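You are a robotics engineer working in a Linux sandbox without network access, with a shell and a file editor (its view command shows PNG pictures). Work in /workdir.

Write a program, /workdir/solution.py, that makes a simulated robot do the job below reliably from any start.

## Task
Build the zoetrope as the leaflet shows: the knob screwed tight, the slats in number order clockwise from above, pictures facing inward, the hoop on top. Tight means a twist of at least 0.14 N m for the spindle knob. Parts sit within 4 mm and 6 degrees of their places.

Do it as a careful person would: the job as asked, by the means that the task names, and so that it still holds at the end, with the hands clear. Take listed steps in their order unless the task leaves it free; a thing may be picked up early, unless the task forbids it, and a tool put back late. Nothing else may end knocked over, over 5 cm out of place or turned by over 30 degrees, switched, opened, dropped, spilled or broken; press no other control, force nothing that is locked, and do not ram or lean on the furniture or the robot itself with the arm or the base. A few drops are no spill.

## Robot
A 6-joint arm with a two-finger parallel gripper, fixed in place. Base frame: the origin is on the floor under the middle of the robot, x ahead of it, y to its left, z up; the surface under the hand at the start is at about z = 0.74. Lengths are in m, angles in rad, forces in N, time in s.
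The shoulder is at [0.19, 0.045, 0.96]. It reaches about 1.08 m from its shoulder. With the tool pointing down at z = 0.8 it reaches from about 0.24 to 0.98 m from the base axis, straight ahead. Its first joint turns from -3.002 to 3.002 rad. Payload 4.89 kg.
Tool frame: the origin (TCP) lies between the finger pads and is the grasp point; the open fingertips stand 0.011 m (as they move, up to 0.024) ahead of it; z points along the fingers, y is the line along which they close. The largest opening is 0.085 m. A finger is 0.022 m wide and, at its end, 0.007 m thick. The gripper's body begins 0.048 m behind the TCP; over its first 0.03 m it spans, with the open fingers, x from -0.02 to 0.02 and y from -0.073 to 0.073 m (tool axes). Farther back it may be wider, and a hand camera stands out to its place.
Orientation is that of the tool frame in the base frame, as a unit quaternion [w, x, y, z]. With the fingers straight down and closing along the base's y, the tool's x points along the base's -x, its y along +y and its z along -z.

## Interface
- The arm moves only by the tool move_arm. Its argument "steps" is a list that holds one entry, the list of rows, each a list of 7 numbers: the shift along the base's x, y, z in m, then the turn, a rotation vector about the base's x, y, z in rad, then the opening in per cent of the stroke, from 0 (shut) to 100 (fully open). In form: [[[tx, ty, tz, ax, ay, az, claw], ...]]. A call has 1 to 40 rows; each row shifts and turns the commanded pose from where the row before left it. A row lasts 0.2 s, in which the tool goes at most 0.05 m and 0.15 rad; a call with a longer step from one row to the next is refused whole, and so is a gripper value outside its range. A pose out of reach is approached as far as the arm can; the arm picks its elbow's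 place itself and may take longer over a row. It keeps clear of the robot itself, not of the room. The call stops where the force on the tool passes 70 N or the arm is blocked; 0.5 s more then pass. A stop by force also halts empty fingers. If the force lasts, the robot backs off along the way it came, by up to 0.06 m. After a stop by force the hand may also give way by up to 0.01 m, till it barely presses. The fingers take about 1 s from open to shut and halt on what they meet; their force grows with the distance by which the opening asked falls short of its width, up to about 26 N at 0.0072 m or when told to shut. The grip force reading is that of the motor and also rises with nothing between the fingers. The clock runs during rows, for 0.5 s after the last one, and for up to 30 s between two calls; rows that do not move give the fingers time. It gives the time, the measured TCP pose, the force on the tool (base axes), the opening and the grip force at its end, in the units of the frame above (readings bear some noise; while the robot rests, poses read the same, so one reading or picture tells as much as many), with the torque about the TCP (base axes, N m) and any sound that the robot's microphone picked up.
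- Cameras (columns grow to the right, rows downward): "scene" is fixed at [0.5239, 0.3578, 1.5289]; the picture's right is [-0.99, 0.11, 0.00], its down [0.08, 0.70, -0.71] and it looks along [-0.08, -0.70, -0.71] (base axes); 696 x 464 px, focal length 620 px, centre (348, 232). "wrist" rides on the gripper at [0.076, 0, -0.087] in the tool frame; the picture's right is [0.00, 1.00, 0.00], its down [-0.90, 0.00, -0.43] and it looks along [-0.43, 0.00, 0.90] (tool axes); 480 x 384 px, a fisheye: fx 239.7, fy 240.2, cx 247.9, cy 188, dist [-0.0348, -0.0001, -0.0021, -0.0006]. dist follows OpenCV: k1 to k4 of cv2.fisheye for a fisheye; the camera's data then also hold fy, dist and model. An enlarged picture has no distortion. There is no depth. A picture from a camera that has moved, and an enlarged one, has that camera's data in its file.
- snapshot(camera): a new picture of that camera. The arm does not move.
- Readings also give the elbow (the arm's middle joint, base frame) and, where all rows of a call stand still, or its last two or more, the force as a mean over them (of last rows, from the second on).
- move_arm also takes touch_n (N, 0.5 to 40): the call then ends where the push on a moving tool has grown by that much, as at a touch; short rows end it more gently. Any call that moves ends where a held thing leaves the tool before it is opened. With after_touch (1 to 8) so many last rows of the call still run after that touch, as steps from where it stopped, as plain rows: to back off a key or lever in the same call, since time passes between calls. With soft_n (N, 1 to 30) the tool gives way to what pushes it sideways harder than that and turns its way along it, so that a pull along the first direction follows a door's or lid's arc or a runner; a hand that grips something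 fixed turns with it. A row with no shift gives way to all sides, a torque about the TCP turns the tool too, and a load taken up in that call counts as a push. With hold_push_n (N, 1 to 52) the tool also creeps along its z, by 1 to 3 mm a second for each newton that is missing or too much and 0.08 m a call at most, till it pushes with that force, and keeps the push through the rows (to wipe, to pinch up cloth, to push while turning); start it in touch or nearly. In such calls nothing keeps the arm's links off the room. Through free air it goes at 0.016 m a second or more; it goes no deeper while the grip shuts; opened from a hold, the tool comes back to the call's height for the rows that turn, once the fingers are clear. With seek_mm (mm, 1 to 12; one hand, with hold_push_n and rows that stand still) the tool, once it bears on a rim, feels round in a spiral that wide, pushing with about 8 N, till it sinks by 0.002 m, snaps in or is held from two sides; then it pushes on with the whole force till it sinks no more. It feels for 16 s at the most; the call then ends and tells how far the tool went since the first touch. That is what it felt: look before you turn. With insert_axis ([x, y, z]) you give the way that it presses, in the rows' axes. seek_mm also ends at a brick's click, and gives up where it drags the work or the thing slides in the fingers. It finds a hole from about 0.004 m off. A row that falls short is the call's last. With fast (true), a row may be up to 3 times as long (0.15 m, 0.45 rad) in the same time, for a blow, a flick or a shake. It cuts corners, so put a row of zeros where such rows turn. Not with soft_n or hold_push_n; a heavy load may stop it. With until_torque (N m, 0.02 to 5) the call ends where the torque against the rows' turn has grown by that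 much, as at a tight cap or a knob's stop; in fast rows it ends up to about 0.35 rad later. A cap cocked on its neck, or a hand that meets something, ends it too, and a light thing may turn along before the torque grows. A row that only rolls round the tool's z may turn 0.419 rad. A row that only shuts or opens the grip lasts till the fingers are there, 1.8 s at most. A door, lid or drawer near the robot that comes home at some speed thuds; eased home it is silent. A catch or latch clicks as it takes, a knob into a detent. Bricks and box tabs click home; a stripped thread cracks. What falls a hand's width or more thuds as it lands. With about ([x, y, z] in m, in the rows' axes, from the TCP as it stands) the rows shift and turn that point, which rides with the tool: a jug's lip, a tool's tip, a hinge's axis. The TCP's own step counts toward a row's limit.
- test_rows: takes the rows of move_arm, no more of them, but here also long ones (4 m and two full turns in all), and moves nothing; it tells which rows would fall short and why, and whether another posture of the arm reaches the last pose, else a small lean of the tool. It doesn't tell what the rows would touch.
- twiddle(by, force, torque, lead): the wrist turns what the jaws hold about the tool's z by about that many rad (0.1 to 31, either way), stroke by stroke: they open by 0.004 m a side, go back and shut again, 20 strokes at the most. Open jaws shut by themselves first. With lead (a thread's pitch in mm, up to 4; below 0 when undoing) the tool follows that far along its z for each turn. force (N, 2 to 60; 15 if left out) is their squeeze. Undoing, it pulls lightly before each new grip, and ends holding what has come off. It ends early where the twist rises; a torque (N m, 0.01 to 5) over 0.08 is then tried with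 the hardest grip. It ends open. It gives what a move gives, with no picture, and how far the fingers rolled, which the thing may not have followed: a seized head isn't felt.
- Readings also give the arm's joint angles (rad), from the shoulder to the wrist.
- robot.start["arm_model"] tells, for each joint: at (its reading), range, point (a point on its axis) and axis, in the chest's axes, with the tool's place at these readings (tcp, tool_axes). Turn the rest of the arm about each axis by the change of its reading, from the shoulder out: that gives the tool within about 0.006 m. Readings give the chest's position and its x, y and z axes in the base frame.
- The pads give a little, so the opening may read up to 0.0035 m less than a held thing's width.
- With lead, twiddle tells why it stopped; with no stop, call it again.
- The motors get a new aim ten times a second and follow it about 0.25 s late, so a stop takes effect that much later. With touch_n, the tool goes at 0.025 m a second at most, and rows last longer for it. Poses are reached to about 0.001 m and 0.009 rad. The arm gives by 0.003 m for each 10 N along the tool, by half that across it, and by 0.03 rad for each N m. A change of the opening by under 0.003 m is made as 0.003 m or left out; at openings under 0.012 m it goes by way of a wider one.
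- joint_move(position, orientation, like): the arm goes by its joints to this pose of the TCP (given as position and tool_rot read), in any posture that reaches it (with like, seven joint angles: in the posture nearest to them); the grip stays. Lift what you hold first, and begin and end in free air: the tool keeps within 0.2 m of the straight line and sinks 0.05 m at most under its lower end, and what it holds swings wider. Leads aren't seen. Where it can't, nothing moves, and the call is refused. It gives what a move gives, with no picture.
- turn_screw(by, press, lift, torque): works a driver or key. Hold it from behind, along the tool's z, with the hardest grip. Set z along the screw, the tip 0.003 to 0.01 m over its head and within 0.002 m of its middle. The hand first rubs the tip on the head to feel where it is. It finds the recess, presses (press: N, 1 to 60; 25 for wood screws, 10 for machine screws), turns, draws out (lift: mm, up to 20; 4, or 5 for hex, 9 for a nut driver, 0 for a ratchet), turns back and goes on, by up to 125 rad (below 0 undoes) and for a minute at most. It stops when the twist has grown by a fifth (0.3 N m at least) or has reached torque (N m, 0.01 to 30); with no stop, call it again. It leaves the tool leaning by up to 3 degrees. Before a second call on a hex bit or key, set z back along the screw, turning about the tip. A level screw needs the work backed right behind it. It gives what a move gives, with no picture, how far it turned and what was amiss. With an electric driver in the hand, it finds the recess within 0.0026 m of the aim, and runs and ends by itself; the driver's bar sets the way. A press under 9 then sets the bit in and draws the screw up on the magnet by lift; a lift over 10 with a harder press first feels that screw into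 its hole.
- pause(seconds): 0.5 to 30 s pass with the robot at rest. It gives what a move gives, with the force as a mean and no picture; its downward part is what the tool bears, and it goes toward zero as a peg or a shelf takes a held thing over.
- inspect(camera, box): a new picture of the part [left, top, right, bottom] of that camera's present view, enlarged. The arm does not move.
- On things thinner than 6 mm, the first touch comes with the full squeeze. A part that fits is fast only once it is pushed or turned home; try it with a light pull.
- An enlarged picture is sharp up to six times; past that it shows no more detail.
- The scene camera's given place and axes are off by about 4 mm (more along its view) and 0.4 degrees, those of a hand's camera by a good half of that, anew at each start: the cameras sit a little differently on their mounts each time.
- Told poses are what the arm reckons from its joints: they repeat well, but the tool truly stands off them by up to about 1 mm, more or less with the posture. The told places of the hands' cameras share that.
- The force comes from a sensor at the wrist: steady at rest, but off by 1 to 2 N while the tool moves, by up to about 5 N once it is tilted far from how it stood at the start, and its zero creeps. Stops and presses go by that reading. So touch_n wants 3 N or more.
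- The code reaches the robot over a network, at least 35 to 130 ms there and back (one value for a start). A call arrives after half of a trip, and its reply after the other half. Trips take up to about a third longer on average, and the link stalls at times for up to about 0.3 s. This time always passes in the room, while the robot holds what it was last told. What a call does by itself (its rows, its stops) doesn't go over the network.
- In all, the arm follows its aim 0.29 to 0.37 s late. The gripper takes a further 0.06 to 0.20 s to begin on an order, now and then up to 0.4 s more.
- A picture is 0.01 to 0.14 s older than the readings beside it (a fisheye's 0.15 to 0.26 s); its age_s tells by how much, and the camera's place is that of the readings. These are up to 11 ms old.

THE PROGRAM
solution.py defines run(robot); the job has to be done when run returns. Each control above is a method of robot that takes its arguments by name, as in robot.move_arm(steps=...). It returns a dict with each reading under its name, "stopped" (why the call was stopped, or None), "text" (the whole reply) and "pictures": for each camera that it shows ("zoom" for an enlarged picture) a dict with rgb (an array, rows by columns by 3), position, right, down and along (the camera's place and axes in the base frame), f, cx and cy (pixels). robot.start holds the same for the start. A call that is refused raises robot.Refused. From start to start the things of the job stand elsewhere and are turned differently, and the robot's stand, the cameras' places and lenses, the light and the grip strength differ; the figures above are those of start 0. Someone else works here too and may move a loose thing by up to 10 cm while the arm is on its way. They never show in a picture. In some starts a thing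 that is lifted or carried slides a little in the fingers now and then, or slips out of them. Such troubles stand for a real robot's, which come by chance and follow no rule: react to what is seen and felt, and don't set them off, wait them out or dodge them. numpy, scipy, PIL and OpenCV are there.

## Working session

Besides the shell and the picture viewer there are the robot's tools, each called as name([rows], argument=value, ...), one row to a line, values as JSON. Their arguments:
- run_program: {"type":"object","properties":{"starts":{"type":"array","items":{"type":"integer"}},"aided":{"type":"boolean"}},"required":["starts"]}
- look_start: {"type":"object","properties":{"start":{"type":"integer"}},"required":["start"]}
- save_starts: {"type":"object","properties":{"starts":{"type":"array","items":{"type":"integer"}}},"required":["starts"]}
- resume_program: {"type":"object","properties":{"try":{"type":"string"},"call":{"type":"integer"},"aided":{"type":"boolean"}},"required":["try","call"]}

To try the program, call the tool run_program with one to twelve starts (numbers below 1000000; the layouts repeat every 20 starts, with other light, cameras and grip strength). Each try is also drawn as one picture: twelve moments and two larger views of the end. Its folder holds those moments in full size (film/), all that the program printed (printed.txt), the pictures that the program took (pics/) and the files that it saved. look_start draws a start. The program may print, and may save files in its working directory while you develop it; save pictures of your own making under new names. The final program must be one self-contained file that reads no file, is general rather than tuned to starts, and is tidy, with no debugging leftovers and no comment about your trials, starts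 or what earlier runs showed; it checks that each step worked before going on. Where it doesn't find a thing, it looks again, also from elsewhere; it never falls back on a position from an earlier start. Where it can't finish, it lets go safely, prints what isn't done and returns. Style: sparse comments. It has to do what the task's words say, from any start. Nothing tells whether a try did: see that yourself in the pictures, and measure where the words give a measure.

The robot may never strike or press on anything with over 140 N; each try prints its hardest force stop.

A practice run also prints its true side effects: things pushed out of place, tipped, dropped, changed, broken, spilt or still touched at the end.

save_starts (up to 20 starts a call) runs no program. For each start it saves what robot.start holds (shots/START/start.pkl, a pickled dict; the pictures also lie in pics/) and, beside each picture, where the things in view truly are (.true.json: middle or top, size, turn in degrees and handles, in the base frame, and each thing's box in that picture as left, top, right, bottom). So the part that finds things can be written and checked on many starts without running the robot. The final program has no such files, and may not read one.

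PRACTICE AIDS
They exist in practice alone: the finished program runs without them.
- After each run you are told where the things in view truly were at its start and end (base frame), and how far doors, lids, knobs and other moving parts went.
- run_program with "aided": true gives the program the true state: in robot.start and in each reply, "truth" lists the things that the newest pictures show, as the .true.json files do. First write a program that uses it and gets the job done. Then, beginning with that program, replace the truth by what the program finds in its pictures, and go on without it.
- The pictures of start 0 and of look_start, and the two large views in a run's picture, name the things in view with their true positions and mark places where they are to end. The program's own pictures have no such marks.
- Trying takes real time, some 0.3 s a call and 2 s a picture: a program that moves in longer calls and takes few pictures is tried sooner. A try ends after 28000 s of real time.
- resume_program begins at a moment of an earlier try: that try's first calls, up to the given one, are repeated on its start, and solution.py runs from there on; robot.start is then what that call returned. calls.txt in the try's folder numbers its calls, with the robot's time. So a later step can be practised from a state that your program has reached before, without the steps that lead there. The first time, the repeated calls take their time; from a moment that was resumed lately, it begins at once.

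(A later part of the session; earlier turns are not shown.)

```bash
cd /workdir && sed -n 1,420p src/job.py
```

```text
# Points on the hand, its camera and the wrist, in the tool frame.
HAND = np.array([[x, s * y, z] for s in (1, -1) for x, y, z in (
    (0, 0.025, 0.01), (0.015, 0.05, -0.02), (-0.015, 0.05, -0.02), (0.02, 0.073, -0.05), (-0.02, 0.073, -0.05), (-0.04, 0.02, -0.08),
    (0.07, 0.025, -0.06), (0.12, 0.025, -0.06), (0.04, 0.04, -0.18), (-0.04, 0.04, -0.18), (0.06, 0.04, -0.26), (-0.06, 0.04, -0.26))])
SURVEY, OVER_ALL, OVER_SLATS, OVER_SPINDLE, CLOSE_UP = 1.15, 1.06, 1.01, 0.95, 0.87
MOST_LEAN = 1.15
KNOB_START, KNOB_TIGHT, TWIST = 0.8505, 0.843, 0.2
NUDGES = 0.001 * np.array([(0, 0), (0, 0), (0, 0.6), (0, -0.6), (1, 0), (-1, 0), (0, 1.2), (0, -1.2), (2, 0), (-2, 0)])

Spot = namedtuple("Spot", "place costs examined")


def known_spot(place, kind):
    return Spot(place, {k: 0 if k is kind else np.inf for k in LOOKS}, True)


class Job:
    def __init__(self, robot):
        self.robot, self.arm = robot, Arm(robot)
        self.fix = np.zeros(6)
        self.base = self.drum = self.hoop = self.rack = self.side = self.spare = self.grounds = None
        self.taken = self.held_width = self.yaw = None
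        self.spots, self.tall = [], np.zeros((0, 3))
        self.places, self.strays, self.standing, self.unsure = {}, {}, set(), False

    # Moving and looking

    def things(self):
        """What stands about, as upright cylinders: x, y, radius and top."""
        things = [[*spot.place[:2], 0.02, 0.78] for spot in self.spots] + [[*point[:2], 0.03, 1.02] for point in self.tall]
        things += [[*self.base[:2], 0.025, SPINDLE_TIP + 0.01], [*self.drum[:2], DRUM_RADIUS + 0.012, self.drum[2] + 0.005]]
        things += [[*slot_place(self.drum, self.yaw, k)[0][:2], 0.027, SLAT_TOP + 0.01] for k in self.standing]
        if self.rack:
            things += [[*rack_place(*self.rack, i)[:2], 0.03, RACK_TOP + 0.088 * (i in self.places.values())] for i in range(12)]
            things += [[*point[:2], 0.016, MAT + 0.02] for point in circle(self.hoop, 0.077, n=24)[0]]
        return np.array(things)

    def crowding(self, p, R):
        """How deep the hand and the wrist would be in the things that stand about, or in the table."""
        things = np.vstack([self.things(), [0, 0, 9, MAT + 0.005]])
        points = np.vstack([p + HAND @ R.T, p - 0.242 * R[:, 2] + 0.1 * self.arm.link(p, R) - 0.07 * UP])[:, None]
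        inside = things[:, 2] - np.linalg.norm(points[..., :2] - things[:, :2], axis=-1)
        return np.clip(np.minimum(inside, things[:, 3] - points[..., 2]), 0, 0.03).max(1).sum() / 0.03

    def move(self, *poses, **options):
        if not self.arm.go(*poses, **options):
            raise Trouble(self.arm.reply["stopped"] or "the arm fell short")

    def route(self, p, R, height):
        """Up, across and down to the pose, round the robot's body if need be; None if there is no way."""
        start, turned = self.arm.aim
        if any(self.crowding(at_height(start + s * (p - start), height), R) > 0.1 for s in np.linspace(0.1, 0.9, 9)):
            height = max(height, OVER_ALL if apart(start, p) > 0.05 else 0)
        first, last = at_height(start, max(start[2], height)), at_height(p, max(p[2], height))
        sweep = wrap(bearing_of(last) - bearing_of(first))

        def corner(share, like):
            back = turn((share - 1) * sweep * UP)
            return at_height(apart(like, [0, 0]) * heading(bearing_of(first) + share * sweep), max(first[2], last[2])), back @ R

        for corners in ([], [corner(0.5, first), corner(1, first)], [corner(0, last), corner(0.5, last)]):
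            poses = [(first, turned)] * int(first[2] > start[2]) + corners + [(last, R)] * int(last[2] > p[2]) + [(p, R)]
            if self.arm.reaches(*poses):
                return poses

    def travel(self, p, R, height=OVER_SPINDLE, **options):
        poses = self.route(p, R, height)
        if poses is None:
            raise Trouble("the arm finds no way there")
        self.move(*poses, **{"step": 0.048 if self.taken else 0.08, **options})

    def look(self, *points):
        return View(hand_picture(self.arm, np.vstack(points)), self.fix)

    def overlook(self, place, radius, height=SURVEY):
        """A picture of a place, from as nearly above it as the arm gets."""
        yaw = bearing_of(place)
        for shift in (0, 0.06, 0.12, 0.2, 0.3, 0.45):
            p = at_height(place + shift * unit(self.base - place), height)
            R = down(yaw, -np.arctan2(max(0, (place - p) @ heading(yaw)), height - place[2] + 0.1))
            poses = self.route(p, R, OVER_SPINDLE)
            if poses:
                self.move(*poses, step=0.08, rest=True)
                return self.look(around(place, radius))
        raise Trouble("the arm cannot look there")

    def stereo(self, place, radius, height, yaws, back=0.0):
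        """Pictures of a place, looking along the first two of these directions that the arm can take."""
        views = []
        for yaw in yaws:
            poses = self.route(at_height(place - back * heading(yaw), height), down(yaw), height)
            if poses:
                self.move(*poses, step=0.08, rest=True, opening=0.045)
                views.append(self.look(around(place, radius)))
            if len(views) == 2:
                return views
        raise Trouble("the arm cannot look there")

    def table_axes(self):
        """Along the table toward the drum floor's mat, and across it away from the robot."""
        out = unit(np.cross(self.side, UP))
        return unit(self.side * [1, 1, 0]), out * np.sign(out @ self.base)

    def tile(self, i, j):
        along, out = self.table_axes()
        return at_height(self.base + (0.03 + 0.33 * i) * along + (0.22 * j - 0.05) * out, MAT + 0.004)

    def tiles(self, near):
        grid = [self.tile(i, j) for i in range(-1, 3) for j in range(-1, 3)]
        return sorted((p for p in grid if 0.3 < apart(p, [0, 0]) < 0.95), key=lambda p: apart(p, near))

    # Gripping

    def take(self, p, R, opening, width, height=OVER_SPINDLE):
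        arm = self.arm
        self.travel(p - 0.035 * R[:, 2], R, height, opening=opening)
        if not arm.feel(p, R, 5) and np.linalg.norm(arm.p - p) > 0.003:
            note('met', np.round((arm.p - p) @ R * 1e3, 1), arm.force, arm.reply['wrist_torque'])  #DEV
            raise Trouble("the fingers met something")
        arm.grip(0)
        self.taken = p, R, opening
        note('grip', arm.width, np.round((arm.p - p) * 1e3, 1), np.round(arm.force, 1))  #DEV
        if abs(arm.width - width + 0.0005) > min(0.003, width / 2):
            raise Trouble("the fingers did not close on it as they should")
        self.held_width = arm.width
        gripped = arm.p, arm.R
        self.move((p + 0.02 * UP, R), step=0.007)
        return gripped

    def check_held(self):
        if self.arm.width < max(0.002, self.held_width - 0.004):
            raise Trouble("it has left the fingers")

    def lower(self, p, R, slack):
        """Lowers what is held to the pose's height, feeling round for the way on where it is stopped."""
        arm = self.arm
        for _ in range(3):
            arm.feel(at_height(arm.aim[0], p[2]), R, 5)
            note('lower', np.round((arm.p - p) * 1e3, 1), np.round(arm.force, 1))  #DEV
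            self.check_held()
            if arm.p[2] > p[2] + slack:
                arm.seek(8, 4)
                note('seek', np.round((arm.p - p) * 1e3, 1), np.round(arm.force, 1), arm.reply['stopped'])  #DEV
                self.check_held()
            if arm.p[2] < p[2] + slack:
                return
        raise Trouble("it does not go home")

    def release(self, rise):
        arm = self.arm
        arm.grip(self.taken[2])
        self.taken = None
        self.move((arm.aim[0] + rise * UP, arm.aim[1]), step=0.02, rest=True)

    def let_go(self):
        """Puts what is still held back where it was, and lifts the hand clear."""
        arm = self.arm
        self.unsure = True
        if self.taken and arm.width > 0.002 and np.linalg.norm(arm.p - self.taken[0]) > 0.01:
            p, R, _ = self.taken
            poses = self.route(p + 0.02 * UP, R, OVER_ALL) or self.route(p + 0.02 * UP, R, OVER_SPINDLE)
            if poses and arm.go(*poses):
                arm.feel(p, R, 4)
        if self.taken:
            arm.grip(self.taken[2])
        self.taken = None
        arm.go((at_height(arm.p, max(arm.p[2], OVER_SPINDLE)), arm.R), step=0.03)

    # Finding things

    def find_large(self, view, near, half):
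        """The base, the drum floor and the hoop, as far as this picture shows them."""
        bases = find_round(view, near, half, redness, [(BASE_RADIUS, 0.3)])
        hoops = find_round(view, near, half, redness, [(0.086, 0.3), (0.063, -0.3)])
        drums = [find_drum(view, at_height(p, MAT + DRUM_THICK), 0.02) for p in find_round(view, near, half, woodness, [(DRUM_RADIUS, 0.2)])[:6]]
        return bases[:1], [drum[0] for drum in drums if drum[3] > 0.6][:1], hoops[:1]

    def get_bearings(self):
        arm, ahead = self.arm, np.array([0.35, -0.2, TABLE])
        found = self.find_large(View(self.robot.snapshot(camera="scene")["pictures"]["scene"]), ahead, 0.8)
        for way in (-0.2, -0.8, -1.4, 0.4):
            if all(found):
                break
            self.base = self.drum = at_height(0.5 * heading(way), TABLE)
            for view in (self.overlook(at_height(0.65 * heading(way), TABLE), 0.35),
                         View(self.robot.snapshot(camera="scene")["pictures"]["scene"])):
                found = [old or new for old, new in zip(found, self.find_large(view, ahead, 0.8))]
        if not all(found):
            raise Trouble("the base, the drum floor and the hoop are not all to be seen")
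        self.base, self.drum, self.hoop = (f[0] for f in found)
        self.side = self.drum - self.base
        arm.claw = 50.0
        tiles = [self.tile(i, j) for i, j in ((0, 0), (0, 1), (1, 1), (1, 0))]
        views = [self.overlook(tile, 0.26) for tile in tiles]
        self.grounds = ground_tones(views[0], at_height(self.base, TABLE), views[-1], at_height(self.drum, MAT))
        for tile, view in zip(tiles, views):
            self.survey(tile, view)
        self.calibrate()

    def sight_drum(self):
        """Finds the loose drum floor from close above: its middle, axis and a slot's direction."""
        for tile in [None, self.drum] + self.tiles(self.drum):
            if tile is not None:
                drums = self.find_large(self.overlook(tile, 0.26), tile, 0.3)[1]
                if not drums:
                    continue
                self.drum = drums[0]
            *pose, share = find_drum(self.overlook(self.drum, 0.1, self.drum[2] + 0.13), self.drum, 0.016)
            note('drum', pose, share)  #DEV
            if share > 0.6:
                self.drum = pose[0]
                return pose
        raise Trouble("the drum floor is not to be seen")

    def calibrate(self):
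        """Finds how the hand camera sits on its mount, from the drum floor's slots and the base's rim."""
        self.fix = np.zeros(6)
        centre, _, yaw = self.sight_drum()
        views = []
        for side, height in ((0, 0.25), (1, 0.11), (0, 0.08), (-1, 0.11)):
            way = bearing_of(centre) + 1.3 * side
            self.move((centre + height * UP - 0.07 * side * heading(way + np.pi / 2), down(way)), rest=True)
            views.append(self.look(around(centre, 0.1)))
        fix, centre, share = calibrate(views, centre, yaw)
        if share < 0.7:
            raise Trouble("the views of the drum floor do not agree")
        self.fix = fix
        view = self.overlook(self.base, 0.095, OVER_SPINDLE)
        rim = at_height(self.base, BASE_RIM)
        rim += search([view], lambda _: circle(rim, BASE_RADIUS), 0.02, 0.002)[1]
        rim, _, share = fit_circle([view], rim, UP, BASE_RADIUS, [0.005, 0.005, 0.008, FIXED, FIXED], (12, 6, 3, 2))
        if share < 0.5:
            raise Trouble("the base's rim is not clear")
        self.fix[:3] += CAMERA_AXES.T @ [0, 0, rim[2] - BASE_RIM]
        self.drum = centre + (BASE_RIM - rim[2]) * UP
        view.correct(self.fix)
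        tip = at_height(rim, SPINDLE_TIP)
        tip += search([view], lambda _: circle(tip, 0.003, n=24), 0.001, 0.00025)[1]
        self.base = at_height((rim + tip) / 2, BASE_RIM)
        note('tip - rim', np.round((tip - rim)[:2] * 1e3, 2))  #DEV
        note('fix', np.round(self.fix, 5), self.base, self.drum, share)  #DEV

    def survey(self, place, view=None):
        """Notes the small things and the tall things round a place."""
        plan = Plan(view or self.overlook(place, 0.26), self.grounds, place, 0.34)
        tall = [p for p in plan.bulky() if apart(p, self.base) > 0.11 and min(apart(p, self.drum), apart(p, self.hoop)) > 0.13]
        on_table = [p for p in tall if (p - self.base) @ self.table_axes()[1] > -0.1]
        self.tall = np.vstack([self.tall[plan.at(plan.valid, self.tall) == 0], *on_table])
        spots = [spot for spot in self.spots if not plan.at(plan.whole, spot.place)]
        for p, costs in plan.spots():
            same = [spot for spot in self.spots if spot.examined and apart(spot.place, p) < 0.012]
            if min(costs.values()) < 16 and apart(p, self.base) > 0.08 and apart(p, self.drum) > 0.09 \
                    and all(apart(p, point) > 0.025 for point in tall):
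                spots.append(same[0] if same else Spot(p, costs, False))
        self.spots = spots
        note('spots', [(np.round(s.place[:2], 3).tolist(), np.minimum(99, np.round(list(s.costs.values()))).astype(int).tolist()) for s in self.spots], len(self.tall))  #DEV

    def examine(self, place):
        """Looks at a small thing from two sides: its kind, middle and axis, and the two views."""
        p, yaws = at_height(place, CLOSE_UP), bearing_of(place) + 0.3 * np.arange(-9, 9)
        costs = np.array([self.crowding(p, down(yaw)) + 0.02 * abs(yaw - bearing_of(place)) for yaw in yaws])
        first = np.argmin(np.convolve(costs, np.ones(5), "valid"))
        self.travel(p, down(yaws[first]), opening=0.045, rest=True)
        views = [self.look(around(place, 0.055))]
        self.move((p, down(yaws[first + 4])), rest=True)
        views.append(self.look(around(place, 0.055)))
        for reach in (0.012, 0.028):
            fits = {kind: find_ring(views, kind, place, reach) for kind in LOOKS}
            kind = max(fits, key=lambda k: fits[k][2])
            if fits[kind][2] > 0.6:
                break
        centre, axis, share = fits[kind]
        note('examine', np.round([f[2] for f in fits.values()], 2), np.round(centre, 4), np.round(axis, 2))  #DEV
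        if axis[2] > np.cos(0.1):
            centre, axis = at_height(centre, min((TABLE, MAT), key=lambda z: abs(z + kind.height / 2 - centre[2])) + kind.height / 2), UP
        return kind if share > 0.4 else None, centre, axis, views

    def find(self, kind):
        """Examines the likely spots; where the thing is at none, looks about afresh, and at last at the unlikely ones."""
        near = min(self.spots, key=lambda spot: spot.costs[kind]).place if self.spots else self.drum
        for tile, doubt in [(None, 10), (near, 10)] + [(tile, 12) for tile in self.tiles(near)] + [(None, np.inf)]:
            if tile is not None:
                self.survey(tile)
            for spot in sorted((spot for spot in self.spots if spot.costs[kind] < doubt), key=lambda spot: spot.costs[kind])[:6]:
                self.spots = [other for other in self.spots if other is not spot]
                found, centre, axis, views = self.examine(spot.place)
                if found is kind:
                    return centre, axis, views
                self.spots.append(known_spot(centre if found else spot.place, found))
        self.spots = []
        raise Trouble("it is not to be seen")

    # The spindle

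    def choose_grasp(self, kind, centre, axis, views):
        """The pose that takes a ring most nearly along its axis with room for the fingers and the hand."""
        floor = centre[2] - rest_height(kind, axis)
        plans = [Plan(view, self.grounds, at_height(centre, floor + 0.004), 0.05, 0.001) for view in views]
        odd = np.minimum(plans[0].odd, plans[1].odd)
        if axis[2] > 0.99 and floor < MAT - 0.004 and kind is not COLUMN:
            odd = np.maximum(odd, plans[0].mat * plans[1].mat)
        pads = np.array([[x, s * (kind.radius + y), 0] for s in (1, -1) for x in np.arange(-12, 13, 2) * 0.001 for y in np.arange(3, 16, 2) * 0.001])
        ends = [axis, -axis] if axis[2] < 0.3 else [axis]
        if axis[2] > 0.999:
            poses = [(axis, down(yaw)) for yaw in np.arange(36) * np.pi / 18]
        else:
            poses = [(end, down(bearing_of(axis) + flip, lean)) for end in ends for flip in (0, np.pi) for lean in np.arange(-0.55, 1.0, 0.05)]
        options = []
        for end, R in poses:
            lean, left = np.arcsin(R[2, 0]), np.arctan2(end @ R[:, 0], -end @ R[:, 2])
            depth = min(kind.depth if abs(left) < 0.3 else 0.005, (centre[2] - floor - 0.001 - 0.011 * abs(np.sin(lean))) / np.cos(lean))
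            p = centre - (fingertip(2 * kind.radius) - depth) * R[:, 2]
            cost = 3 * self.crowding(p, R) + 20 * plans[0].at(odd, centre + pads @ R.T).mean() * (kind is not COLUMN or axis[2] < 0.9)
            if -0.7 < left < 1.2:
                options.append((cost + 2 * abs(left) + 0.03 * abs(self.arm.wrist(p, R)), p, R, end))
        for cost, p, R, end in sorted(options, key=lambda o: o[0]):
            if self.arm.reaches((at_height(p, CLOSE_UP), R), (p, R)):
                note('grasp', round(cost, 2), 'yaw', round(yaw_and_tilt(R)[0], 2), 'lean', round(np.arcsin(R[2, 0]), 2), 'crowd', round(self.crowding(p, R), 2))  #DEV
                return p, R, end
        raise Trouble("there is no way to grip it")

    def over_spindle(self, grip, yaw, height):
        """The pose that holds a thing upright on the spindle's line; grip is its lowest middle and its axis in the tool frame."""
        R = down(yaw, np.arctan2(grip[1][0], -grip[1][2]))
        R = turn(swing(R @ grip[1], UP)) @ R
        return at_height(self.base, height) - R @ grip[0], R

    def carry_over(self, grip, height, seat):
        """Brings what is held over the spindle, turned the way that leaves the hand most room."""
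        def cost(yaw):
            p, R = self.over_spindle(grip, yaw, seat)
            return self.crowding(p, R) + 0.2 * abs(self.arm.wrist(p, R)) + 0.1 * abs(self.arm.wrist(p, R) - self.arm.joints[-1])

        for yaw in sorted(np.arange(24) * np.pi / 12, key=cost):
            p, R = self.over_spindle(grip, yaw, height)
            poses = self.route(p, R, p[2])
            if poses and self.arm.reaches(*poses, self.over_spindle(grip, yaw, seat)):
                self.move(*poses, rest=True)
                self.check_held()
                return yaw
        raise Trouble("the arm cannot bring it over the spindle")

    def in_hand(self, point, axis, pose=None):
        p, R = pose or (self.arm.p, self.arm.R)
        return (point - p) @ R, axis @ R

    def in_room(self, grip):
        return self.arm.p + self.arm.R @ grip[0], self.arm.R @ grip[1]

    def thread(self, grip, yaw, seat, slack):
        """Slides what is held down the spindle, as far as the palm lets it."""
        self.move(self.over_spindle(grip, yaw, SPINDLE_TIP + 0.005))
        lean = np.arccos(-grip[1][2])
        room = min(0.075, 0.047 / np.cos(lean)) - grip[0] @ grip[1]
        self.lower(*self.over_spindle(grip, yaw, max(seat + 0.0005, SPINDLE_TIP - room)), slack)

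    def fetch_ring(self, kind, seat):
        """Takes a ring and slides it onto the spindle; the fingers still hold it."""
        centre, axis, views = self.find(kind)
        p, R, axis = self.choose_grasp(kind, centre, axis, views)
        self.spots.append(known_spot(centre, kind))
        gripped = self.take(p, R, 2 * kind.radius + 0.009, 2 * kind.radius, CLOSE_UP)
        foot, axis = self.in_hand(centre - kind.height / 2 * axis, axis, gripped)
        grip = foot * [1, 0, 1], unit(axis * [1, 0, 1])
        yaw = self.carry_over(grip, SPINDLE_TIP + 0.02, seat)
        foot, axis = self.in_room(grip)
        centre = foot + kind.height / 2 * axis
        view = self.look(around(centre, 0.035), around(at_height(self.base, SPINDLE_TIP), 0.01))
        centre = centre + search([view], lambda _: ring_outline(kind, centre, axis, view.p), 0.005, 0.0005)[1]
        centre, seen_axis, share = fit_ring([view], kind, centre, axis, [0.001, 0.001, 0.00002, 0.01, 0.01])
        note('in hand', np.round((self.in_hand(centre - kind.height / 2 * seen_axis, axis)[0] - grip[0]) * 1e3, 1), np.round(seen_axis @ self.arm.R - grip[1], 3), round(share, 2))  #DEV
        if share > 0.35:
            grip = self.in_hand(centre - kind.height / 2 * seen_axis, seen_axis)
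        self.thread(grip, yaw, seat, 0.003 if kind is KNOB else 0.006)
        self.spots.pop()

    def check_ring(self, kind, seat):
        for side in (0, 1.5, -1.5):
            centre = at_height(self.base, seat + kind.height / 2)
            self.move((at_height(self.base, SPINDLE_TIP + 0.045), down(bearing_of(self.base) + side)), rest=True)
            view = self.look(around(centre, 0.035))
            shift = search([view], lambda _: ring_outline(kind, centre, UP, view.p), 0.004, 0.0005)[1]
            seen, _, share = fit_ring([view], kind, centre + shift, UP, [0.001, 0.001, 0.001, 0.01, 0.01])
            note('seat', np.round((seen - centre) * 1e3, 1), round(share, 2))  #DEV
            if share > 0.45 and abs(seen[2] - centre[2]) < 0.003:
                self.base = at_height(seen, BASE_RIM)
                return
        note('SEAT CHECK FAILED')  #DEV

    def stack_ring(self, kind, seat):
        self.fetch_ring(kind, seat)
        self.release(SPINDLE_TIP + 0.045 - self.arm.p[2])
        self.check_ring(kind, seat)

    def stack_drum(self):
        centre, axis, _ = self.sight_drum()
        R = turn(swing(UP, axis)) @ down(bearing_of(centre))
        gripped = self.take(centre + (0.0015 + fingertip(2 * HUB_RADIUS)) * axis, R, 2 * HUB_RADIUS + 0.012, 2 * HUB_RADIUS, CLOSE_UP)
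        foot, axis = self.in_hand(centre - DRUM_THICK * axis, axis, gripped)
        grip, seat = (foot * [1, 0, 1], axis), DRUM_FACE - DRUM_THICK
        yaw = self.carry_over(grip, SPINDLE_TIP + 0.02, seat)
        foot, axis = self.in_room(grip)
        view = self.look(around(foot + DRUM_THICK * axis, 0.09))
        centre, axis, _, share = find_drum(view, foot + DRUM_THICK * axis, 0.006, axis, lambda yaw: self.unhidden(drum_outline(foot + DRUM_THICK * axis, yaw)[0], view))
        note('in hand', np.round((self.in_hand(centre - DRUM_THICK * axis, axis)[0] - grip[0]) * 1e3, 1), np.round(axis @ self.arm.R - grip[1], 3), round(share, 2))  #DEV
        if share > 0.5:
            grip = self.in_hand(centre - DRUM_THICK * axis, axis)
        self.thread(grip, yaw, seat, 0.005)
        self.release(0.1)
        due = at_height(self.base, DRUM_FACE)
        centre, axis, self.yaw, share = find_drum(self.look(around(due, 0.1)), due, 0.004)
        note('drum on', np.round((centre - due) * 1e3, 1), np.round(axis, 3), round(share, 2))  #DEV
        if share < 0.5 or abs(centre[2] - DRUM_FACE) > 0.003:
            raise Trouble("the drum floor is not on its seat")
        self.spare = self.drum - DRUM_THICK * UP
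        self.drum, self.base = at_height(centre, DRUM_FACE), at_height(centre, BASE_RIM)

    def fingers(self):
```

```bash
cd /workdir && sed -n '421,$p' src/job.py
```

```text
        """A box round the fingers."""
        return self.arm.p - 0.025 * self.arm.R[:, 2], self.arm.R, np.array([0.013, self.arm.width / 2 + 0.025, 0.05])

    def unhidden(self, points, view):
        return ~hidden(points, view.p, [self.fingers()])

    def set_knob(self):
        self.fetch_ring(KNOB, KNOB_START)
        self.release(0.004)

    def tighten_knob(self):
        arm, tips = self.arm, KNOB.height / 2 - KNOB.depth + fingertip(2 * KNOB.radius)
        R = down(bearing_of(self.base))
        self.move((at_height(self.base, arm.p[2]), R), (at_height(self.base, KNOB_START + tips), R), step=0.02)
        for _ in range(6):
            arm.read(self.robot.twiddle(by=25, force=15, torque=TWIST, lead=1.25))
            arm.aim, arm.claw = (arm.p, arm.R), 100 * arm.width / STROKE
            note('twiddle', arm.reply['fingers rolled'], arm.reply['stopped'], np.round(arm.p - at_height(self.base, tips), 4), arm.width)  #DEV
            if "torque asked for" in (arm.reply["stopped"] or ""):
                break
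        else:
            raise Trouble("the knob does not come tight")
        arm.grip(2 * KNOB.radius + 0.012)
        self.move((at_height(arm.p, SPINDLE_TIP + 0.045), arm.R), step=0.02)
        self.check_ring(KNOB, KNOB_TIGHT)

    # The slats

    def face_rack(self, centre, facing):
        """A picture of the slats from their picture side."""
        for back in (0.09, 0.14, 0.2):
            poses = self.route(at_height(centre + back * heading(facing), 1.03), down(facing + np.pi, -2.5 * (back - 0.09)), 0.98)
            if poses:
                self.move(*poses, step=0.08, rest=True, opening=STROKE)
                return self.look(around(at_height(centre, 0.793), 0.17))
        raise Trouble("the arm cannot face the rack")

    def locate_rack(self, places):
        """Finds the rack by the slats in these places; gives a picture of them, or None."""
        near = self.rack[0] if self.rack else self.hoop + 0.1 * unit(self.hoop * [1, 1, 0])
        for tile in [near] + self.tiles(near)[:5]:
            tile = at_height(tile, 0.79)
            score, centre, facing = rough_rack(Plan(self.overlook(tile, 0.36), self.grounds, tile, 0.4))
            note('rough rack', round(score, 2), centre, round(facing, 2))  #DEV
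            if score > 0.25:
                view = self.face_rack(centre, facing)
                centre, facing, slats = fit_rack(view, *search_rack(view, centre, facing, places), places)
                if np.median([share for *_, share in slats.values()]) > 0.6:
                    self.rack = centre, facing
                    self.tall = self.tall[np.any(np.abs((self.tall - centre) @ slat_axes(facing))[:, :2] > [0.25, 0.13], 1)]
                    return view

    def read_rack(self):
        """Reads which number stands in which place, and makes the slot nearest to the rack the first."""
        view = self.locate_rack(range(12))
        if not view:
            raise Trouble("the rack is not to be seen")
        scores = np.array([number_scores(view, foot, axes) for foot, axes, _ in fit_rack(view, *self.rack, range(12))[2].values()])
        places, numbers = linear_sum_assignment(-scores)
        note('rack', self.rack, numbers + 1, np.round(scores[places, numbers].min(), 2))  #DEV
        if np.median(scores[places, numbers]) < 0.55:
            raise Trouble("the numbers cannot be read")
        self.places = dict(zip(numbers, places))
        self.yaw = self.station() + wrap(12 * (self.yaw - self.station())) / 12

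    def station(self):
        """The side of the drum at which the slats go in."""
        return bearing_of(self.rack[0] + 0.08 * heading(self.rack[1]) - self.drum)

    def in_rack(self, k, view):
        """The foot and the axes of slat k, checked by its number; None if it is not in its place."""
        *rack, slats = fit_rack(view, *self.rack, list(self.places.values()))
        foot, axes, share = slats[self.places[k]]
        scores = number_scores(view, foot, axes)
        note('slat', k + 1, np.round(foot, 4), round(share, 2), round(scores[k], 2), np.round((rack[0] - self.rack[0])[:2] * 1e3, 1))  #DEV
        if share > 0.55 and scores[k] > max(0.5, scores.max() - 0.1):
            self.rack = tuple(rack)
            return foot, slat_axes(rack[1])

    def sight_slat(self, k):
        found = k in self.places and self.in_rack(k, self.face_rack(*self.rack))
        if not found and k in self.places and k not in self.strays:
            view = self.locate_rack(list(self.places.values()))
            found = view and self.in_rack(k, view)
        return found or self.stand_up(k)

    def examine_slat(self, k, near):
        """Looks at near(height) from two sides; the foot and the axes of slat k if it is there."""
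        place = near(0.77)
        yaws = bearing_of(self.drum - place) + np.array([0.8, -0.8, 0, 1.6, -1.6, 3])
        foot, axes, sure = find_slat(self.stereo(place, 0.075, OVER_SPINDLE, yaws, 0.04), k, near, 0.018)
        note('loose', np.round(foot + SLAT[2] / 2 * axes[:, 2], 4), np.round(axes[2], 3), round(sure, 2))  #DEV
        if sure < 0.35:
            return None
        centre = self.strays[k] = foot + SLAT[2] / 2 * axes[:, 2]
        self.places.pop(k, None)
        i = np.argmax(np.abs(axes[2]))
        if abs(axes[2, i]) > np.cos(0.045):
            axes = turn(swing(axes[:, i] * axes[2, i], UP)) @ axes
        lowest = centre[2] - depth_of(axes)
        lifts = [floor - lowest for floor in FLOORS if abs(floor - lowest) < 0.003]
        return centre + sum(lifts) * UP - SLAT[2] / 2 * axes[:, 2], axes

    def seek_slat(self, k):
        """Looks for a slat where it was last, then round about."""
        last = self.strays.get(k, self.rack[0])
        found = self.examine_slat(k, partial(at_height, last))
        for tile in [last] + sorted([*around(self.drum, 0.2)[::2], self.rack[0], self.hoop], key=lambda p: apart(p, last)):
            if found:
                break
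            view = self.overlook(at_height(tile, MAT), 0.22)
            for spot in slat_spots(view, tile, 0.22)[:8]:
                if not found and find_slat([view], k, partial(view.onto, spot), 0.012)[2] > 0.45:
                    found = self.examine_slat(k, partial(view.onto, spot))
        if not found:
            raise Trouble("it is not to be seen")
        return found

    def best_pose(self, options, height):
        """Of (cost, position, axes), the cheapest pose that the arm reaches, room and wrist counted in."""
        costs = [cost + 3 * self.crowding(p, R) + 0.1 * abs(self.arm.wrist(p, R)) for cost, p, R in options]
        for i in np.argsort(costs)[:40]:
            _, p, R = options[i]
            if self.route(p, R, height):
                note('pose', round(costs[i], 2), 'lean', round(np.arcsin(R[2, 0]), 2), 'crowd', round(self.crowding(p, R), 2), np.round(p, 3))  #DEV
                return p, R
        raise Trouble("the arm finds no pose for it")

    def fallen_grasps(self, foot, axes, i):
        """Poses with room that take a fallen slat along its axis i; cheap ones let the hand stand it up."""
        under = -np.sign(axes[2, 1 - i]) * axes[:, 1 - i]
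        for along, y, lean in product(0.015 * np.arange(1, 6), (axes[:, i], -axes[:, i]), np.arange(-11, 12) / 10):
            R = turn(swing(unit(y * [1, 1, 0]), y)) @ down(bearing_of(y) - np.pi / 2, lean)
            corner = fingertip(SLAT[i]) * R[:, 2] + 0.011 * np.sign(under @ R[:, 0]) * R[:, 0]
            p = foot + along * axes[:, 2] + (SLAT[1 - i] / 2 - 0.0005) * under - corner
            left = np.arccos(-R[:, 2] @ axes[:, 2])
            if under @ R[:, 2] > -0.1 and (foot + SLAT[2] / 2 * axes[:, 2] - p) @ R[:, 2] > 0 and self.crowding(p, R) < 0.3:
                yield 0.3 * abs(lean) + max(0, left - 0.9) + (left > MOST_LEAN) - 5 * along, p, R

    def set_down(self, grip):
        """Sets the held slat down on the drum floor's former place: upright if the hand can lean that far, else flat."""
        options = []
        for facing, lean in product(np.arange(24) * np.pi / 12, (0, np.pi / 2, -np.pi / 2)):
            axes = slat_axes(facing, lean)
            R = axes @ grip[1].T
            if -R[2, 2] > np.cos(MOST_LEAN):
                options.append((abs(lean), self.spare + depth_of(axes) * UP - SLAT[2] / 2 * axes[:, 2] - R @ grip[0], R))
        p, R = self.best_pose(options, OVER_SLATS)
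        self.travel(p + 0.012 * UP, R, OVER_SLATS)
        self.check_held()
        self.arm.send(self.arm.still(4)); self.look(around(self.spare + 0.045 * UP, 0.05), around(self.spare + 0.09 * UP, 0.02), around(self.spare, 0.02)); pickle.dump((grip, p, R), open(f'grip{_N[1]}.pkl', 'wb'))  #DEV
        self.arm.feel(p - 0.002 * UP, R, 4, 0.002)
        self.look(around(self.spare + 0.045 * UP, 0.05), around(self.spare + 0.09 * UP, 0.02), around(self.spare, 0.02))  #DEV
        note('set down', np.round((self.arm.p - p) * 1e3, 1), np.round(self.arm.force, 1), self.arm.width)  #DEV
        self.release(0.05)

    def drag_out(self, centre):
        """Draws a slat into the open under the shut fingers; gives about where it then is."""
        arm, offsets = self.arm, centre[:2] - self.things()[:, :2]
        away = unit([*(offsets / np.linalg.norm(offsets, axis=1, keepdims=True) ** 4).sum(0), 0])
        axes = [down(bearing_of(away) + yaw, lean) for yaw in np.arange(8) * np.pi / 4 for lean in (-0.55, -0.3, 0, 0.3, 0.6)]
        p, R = self.best_pose([(0, centre + 0.01 * away + 0.008 * UP - fingertip(0) * R[:, 2], R) for R in axes], OVER_SPINDLE)
        self.travel(p - 0.05 * R[:, 2], R, opening=0)
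        arm.feel(p - 0.005 * UP, R, 4, 0.003)
        note('drag', np.round((arm.p - p) * 1e3, 1), np.round(arm.force, 1), np.round(away, 2))  #DEV
        arm.send(arm.still(3) + arm.rows([(arm.aim[0] + 0.05 * away, R)], 0.005, 0.1), hold_push_n=5, insert_axis=[0, 0, -1])
        note('dragged', np.round((arm.p - p) * 1e3, 1), np.round(arm.force, 1))  #DEV
        self.move((arm.p + 0.03 * UP, R), step=0.01)
        return centre + (arm.p - p) * [1, 1, 0]

    def stand_up(self, k):
        """Finds a slat that is not in the rack and gets it to stand; gives its foot and axes."""
        barred = False
        for _ in range(5):
            foot, axes = self.seek_slat(k)
            if axes[2, 2] > 0.95:
                return foot, axes
            i = int(abs(axes[2, 0]) > 0.7)
            grasps = [] if barred else list(self.fallen_grasps(foot, axes, i))
            if not grasps:
                self.strays[k], barred = self.drag_out(self.strays[k]), False
                continue
            try:
                p, R = self.take(*self.best_pose(grasps, OVER_SPINDLE), SLAT[i] + 0.012, SLAT[i])
            except Trouble:
                self.let_go()
                barred = True
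                continue
            if apart(p, self.drum) < 0.18 and foot[2] < DRUM_FACE - 0.01:
                self.move((p + 0.025 * UP + 0.04 * unit((p - self.drum) * [1, 1, 0]), R), step=0.015)
            self.set_down(((foot - p) @ R * [1, 0, 1], R.T @ axes))
            self.strays[k] = self.spare
        raise Trouble("it cannot be stood up")

    def slat_pose(self, grip, angle, out, over):
        """The pose that holds a slat by the drum, so far out from its slots and over its face; grip is its foot and axes in the tool frame."""
        R = slat_axes(angle + np.pi) @ grip[1].T
        return self.drum + (SLOT_CIRCLE + out) * heading(angle) + over * UP - R @ grip[0], R

    def take_slat(self, k):
        foot, axes = self.sight_slat(k)
        angle = self.yaw - k * np.pi / 6
        for lean, flip in [(lean, flip) for lean in (0, 0.2, -0.2, 0.35, -0.35, 0.5, -0.5) for flip in (0, np.pi)]:
            R = axes @ down(flip, lean)
            p = foot + (SLAT[2] - 0.012) * axes[:, 2] - 0.012 * R[:, 2]
            grip = (foot - p) @ R, R.T @ axes
            rolls = [self.arm.wrist(*self.slat_pose(grip, angle + d, 0, 0)) for d in (-0.1, 0.2, 0.5, 0.8)]
            poses = np.abs(rolls).max() < WRIST_RANGE and self.route(p + 0.1 * UP, R, OVER_SPINDLE)
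            if poses and self.arm.reaches(*poses, (p, R)):
                break
        else:
            raise Trouble("it is out of reach")
        self.move(*poses, step=0.08, opening=0.02)
        p1, R1 = self.take(p, R, 0.02, SLAT[1], 0)
        self.move((p + 0.1 * UP, R), step=0.03)
        note('lean', lean, round(flip))  #DEV
        return (foot - p1) @ R1 * [1, 0, 1] + [0, grip[0][1], 0], grip[1]

    def bring_slat(self, grip, angle):
        """Carries the slat out by the rack's front to the side of the drum; over the drum only where that is in the way."""
        start, turned = self.arm.aim
        p, R = self.slat_pose(grip, angle, 0.035, 0.025)
        ahead = (start - self.rack[0]) @ heading(self.rack[1])
        if abs(ahead) < 0.05 and apart(start, self.rack[0]) < 0.15:
            start = start + (0.075 - ahead) * heading(self.rack[1])
        if min(apart(start + s * (p - start), self.drum) for s in np.linspace(0, 0.9, 10)) < 0.1:
            start = at_height(start, p[2] + 0.075)
        self.move((start, turned), (at_height(p, max(start[2], p[2])), R), (p, R))

    def face_slot(self, k, grip):
        """Holds the slat beside its slot and sights both in one picture: the grip anew, and the slat's due foot and axes."""
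        arm = self.arm
        for _ in range(3):
            self.move(self.slat_pose(grip, self.yaw - k * np.pi / 6, 0.01, 0.02), step=0.02, rest=True)
            self.check_held()
            foot, axes = arm.p + arm.R @ grip[0], arm.R @ grip[1]
            view = self.look(around(self.drum + 0.03 * unit((foot - self.drum) * [1, 1, 0]), 0.07))
            foot, axes, share = fit_held_slat(view, foot, axes)
            if share > 0.5:
                grip = (foot - arm.p) @ arm.R, arm.R.T @ axes
            boxes = [slat_box(*slot_place(self.drum, self.yaw, j)) for j in self.standing]
            boxes += [slat_box(foot, axes), (self.drum + 0.018 * UP, np.eye(3), np.array([0.017, 0.017, 0.02])), self.fingers()]
            centre, yaw, slot, found = sight_slot(view, self.drum, self.yaw, k, boxes)
            note('drum', np.round((centre - self.drum) * 1e3, 2), round(wrap(yaw - self.yaw), 3))  #DEV
            if found > 0.5:
                near, self.yaw, self.drum = abs(yaw - self.yaw) < 0.08, yaw, at_height((self.drum + centre) / 2, DRUM_FACE)
                if near:
                    return grip, slot, slot_place(centre, yaw, k)[1]
        raise Trouble("its slot is not clear")

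    def insert(self, k, grip):
        """Lines the slat's foot up just over its slot and lowers it in; where it lands on the face, looks again."""
        arm = self.arm
        for across, inward in NUDGES:
            grip, slot, upright = self.face_slot(k, grip)
            over, R = slot + upright @ [across, inward, SLOT_DEEP + 0.003], upright @ grip[1].T
            self.move((over + 0.012 * UP - R @ grip[0], R))
            arm.feel(over - R @ grip[0], R, 4)
            for _ in range(4):
                error = (over - arm.p - arm.R @ grip[0]) * [1, 1, 0]
                if np.all(np.abs(error @ upright) <= [0.0005, 0.0003, 1]):
                    break
                self.move((arm.aim[0] + error, R), step=0.005)
            was = (arm.p + arm.R @ grip[0] - slot) @ upright  #DEV
            arm.feel(arm.aim[0] + (slot[2] + 0.0015 - (arm.p + arm.R @ grip[0])[2]) * UP, R, 4, 0.002)
            short = (arm.p + arm.R @ grip[0] - slot)[2]
            note('insert', np.round(was * 1e3, 2), np.round((arm.p + arm.R @ grip[0] - slot) @ upright * 1e3, 2), np.round(arm.force, 1))  #DEV
            self.check_held()
            if short < 0.004:
                return
            self.move((arm.p + 0.015 * UP, R), step=0.01)
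            if short > 0.009:
                grip = grip[0] - (short - 0.0075) * grip[1][:, 2], grip[1]
        raise Trouble("it does not go into its slot")

    def turn_drum(self, angle):
        """Turns the drum by the slat that the fingers still hold."""
        p, R = self.arm.aim
        turns = [turn(a * UP) for a in np.linspace(0, angle, int(abs(angle) / 0.08) + 2)[1:]]
        self.move(*[(self.drum + T @ (p - self.drum), T @ R) for T in turns])
        self.yaw += angle

    def set_slat(self, k):
        if self.unsure:
            self.count_slats()
        if k in self.standing:
            return
        try:
            grip = self.take_slat(k)
            self.bring_slat(grip, self.yaw - k * np.pi / 6)
            self.insert(k, grip)
        finally:
            if self.taken:
                self.strays[k] = self.arm.p
        self.places.pop(k, None)
        if (k + 1) % 12 not in self.standing:
            self.turn_drum(np.clip(wrap(self.station() - self.yaw + (k + 1) * np.pi / 6), 0, 0.8))
        self.release(0.05)
        foot, axes = slot_place(self.drum, self.yaw, k)
        proud, share = fit_standing_slat(self.look(around(foot + SLAT[2] * UP, 0.03)), foot, axes)
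        if share < 0.4 or proud > 0.005:
            raise Trouble("it is not seen to stand in its slot")
        self.standing.add(k)

    def count_slats(self):
        """Looks which slots hold a slat, allowing that the drum has turned."""
        way = bearing_of(self.drum)
        self.travel(at_height(self.drum + CAMERA_AT[0] * heading(way), 1.05), down(way), rest=True, opening=STROKE)
        yaw, filled = standing_slats(self.look(around(at_height(self.drum, SLAT_TOP), 0.1)), self.drum)
        due = np.array([k in self.standing for k in range(12)])
        turns = yaw - np.arange(12) * np.pi / 6
        best = max(range(12), key=lambda j: np.roll(filled, -j) @ due - 0.1 * abs(wrap(turns[j] - self.yaw)))
        note('count', filled * 1, round(wrap(turns[best] - self.yaw), 3))  #DEV
        self.yaw, self.standing = turns[best], set(np.flatnonzero(np.roll(filled, -best)))
        self.places = {k: place for k, place in self.places.items() if k not in self.standing}
        self.unsure = False

    def complete_slats(self):
        """Counts the slats in the drum and sets those that had to be left."""
        self.count_slats()
        for k in range(12):
            self.set_slat(k)

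    # The hoop

    def sight_hoop(self):
        for tile in [None, self.hoop] + self.tiles(self.hoop):
            if tile is not None:
                hoops = self.find_large(self.overlook(tile, 0.26), tile, 0.3)[2]
                if not hoops:
                    continue
                self.hoop = hoops[0]
            view, top = self.overlook(self.hoop, 0.12, 0.97), at_height(self.hoop, MAT + HOOP_HEIGHT)
            top += search([view], lambda _: join(circle(top, HOOP_OUTER), circle(top, HOOP_INNER)), 0.03, 0.002)[1]
            top, axis, share = fit_circle([view], top, UP, HOOP_OUTER, [0.005, 0.005, 0.004, 0.02, 0.02], (8, 4, 2, 2))
            note('hoop', top, np.round(axis, 3), round(share, 2))  #DEV
            if share > 0.6:
                self.hoop = top
                return top, axis
        raise Trouble("the hoop is not to be seen")

    def hoop_on_drum(self):
        """The top and the axis of the hoop if it is on the slats."""
        due = at_height(self.drum, SLAT_TOP + HOOP_LID)
        views = self.stereo(due, 0.11, due[2] + 0.16, bearing_of(due) + np.array([1.3, -1.3, 0]))
        top = due + search(views, lambda _: circle(due, HOOP_OUTER), 0.02, 0.002)[1]
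        top, axis, share = fit_circle(views, top, UP, HOOP_OUTER, [0.005, 0.005, 0.005, 0.05, 0.05], (16, 8, 4, 2, 2))
        note('hoop on', np.round((top - due) * 1e3, 1), np.round(axis, 3), round(share, 2))  #DEV
        return (top, axis) if share > 0.5 else None

    def lay_hoop(self, top, axis):
        arm, wall, seat = self.arm, HOOP_OUTER - HOOP_INNER, SLAT_TOP + HOOP_LID
        self.hoop, frame = top, turn(swing(UP, axis))
        options = []
        for angle, side in product(np.arange(12) * np.pi / 6, (1, -1)):
            p = top + frame @ ((HOOP_OUTER - wall / 2) * heading(angle) + (fingertip(wall) + 0.0015 - HOOP_HEIGHT) * UP)
            options.append((-min(0.15, apart(p, self.rack[0])) * 5 - 5 * p[2], p, frame @ down(angle + side * np.pi / 2)))
        grip = self.in_hand(top, axis, self.take(*self.best_pose(options, OVER_SPINDLE), wall + 0.018, wall))
        self.base = at_height(self.drum, BASE_RIM)
        yaw = self.carry_over(grip, seat + 0.035, seat)
        top, axis = self.in_room(grip)
        view = self.look(around(top, 0.095))
        top, axis, share = fit_circle([view], top, axis, HOOP_OUTER, [0.004, 0.004, 0.004, 0.05, 0.05], (20, 10, 5, 3, 2))
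        note('in hand', np.round((self.in_hand(top, axis)[0] - grip[0]) * 1e3, 1), np.round(axis @ self.arm.R - grip[1], 3), round(share, 2))  #DEV
        if share > 0.35:
            grip = self.in_hand(top, axis)
        self.move(self.over_spindle(grip, yaw, seat + 0.016), rest=True)
        arm.feel(*self.over_spindle(grip, yaw, seat + 0.0005), 4, 0.003)
        note('hoop down', np.round((self.in_room(grip)[0] - at_height(self.base, seat)) * 1e3, 1), np.round(arm.force, 1))  #DEV
        self.release(0.04)

    def set_hoop(self):
        found = self.unsure and self.hoop_on_drum()
        for _ in range(3):
            self.lay_hoop(*(found or self.sight_hoop()))
            found = self.hoop_on_drum()
            if found and apart(found[0], self.drum) < 0.0028 and found[0][2] < SLAT_TOP + HOOP_LID + 0.0025 and found[1][2] > np.cos(0.03):
                return
        raise Trouble("it does not sit on the slats")


def run(robot):
    job = Job(robot)
    slats = [(f"slat {k + 1}", partial(job.set_slat, k)) for k in range(12)]
    steps = [("finding the parts", job.get_bearings),
             ("the column", partial(job.stack_ring, COLUMN, 0.7575)),
             ("the lower collar", partial(job.stack_ring, COLLAR, 0.7875)),
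             ("the bearing", partial(job.stack_ring, BEARING, 0.7955)),
             ("the drum floor", job.stack_drum),
             ("the upper collar", partial(job.stack_ring, COLLAR, 0.834)),
             ("the knob", job.set_knob),
             ("tightening the knob", job.tighten_knob),
             ("reading the slats' numbers", job.read_rack),
             *slats,
             ("the full round of slats", job.complete_slats),
             ("the hoop", job.set_hoop)]
    steps, slats = dev_steps(job, steps, slats)  #DEV
    for i, (name, step) in enumerate(steps):
        for _ in range(4):
            try:
                note('==', name, round(job.arm.reply['clock']))  #DEV
                step()
                break
            except (Trouble, robot.Refused) as trouble:
                print(f"Trouble with {name}: {trouble}")
                note('TROUBLE', trouble)  #DEV
                job.let_go()
        else:
            if (name, step) not in slats:
                print("Not done:", ", ".join(name for name, _ in steps[i:]))
                return
    print("The zoetrope is built.")
```

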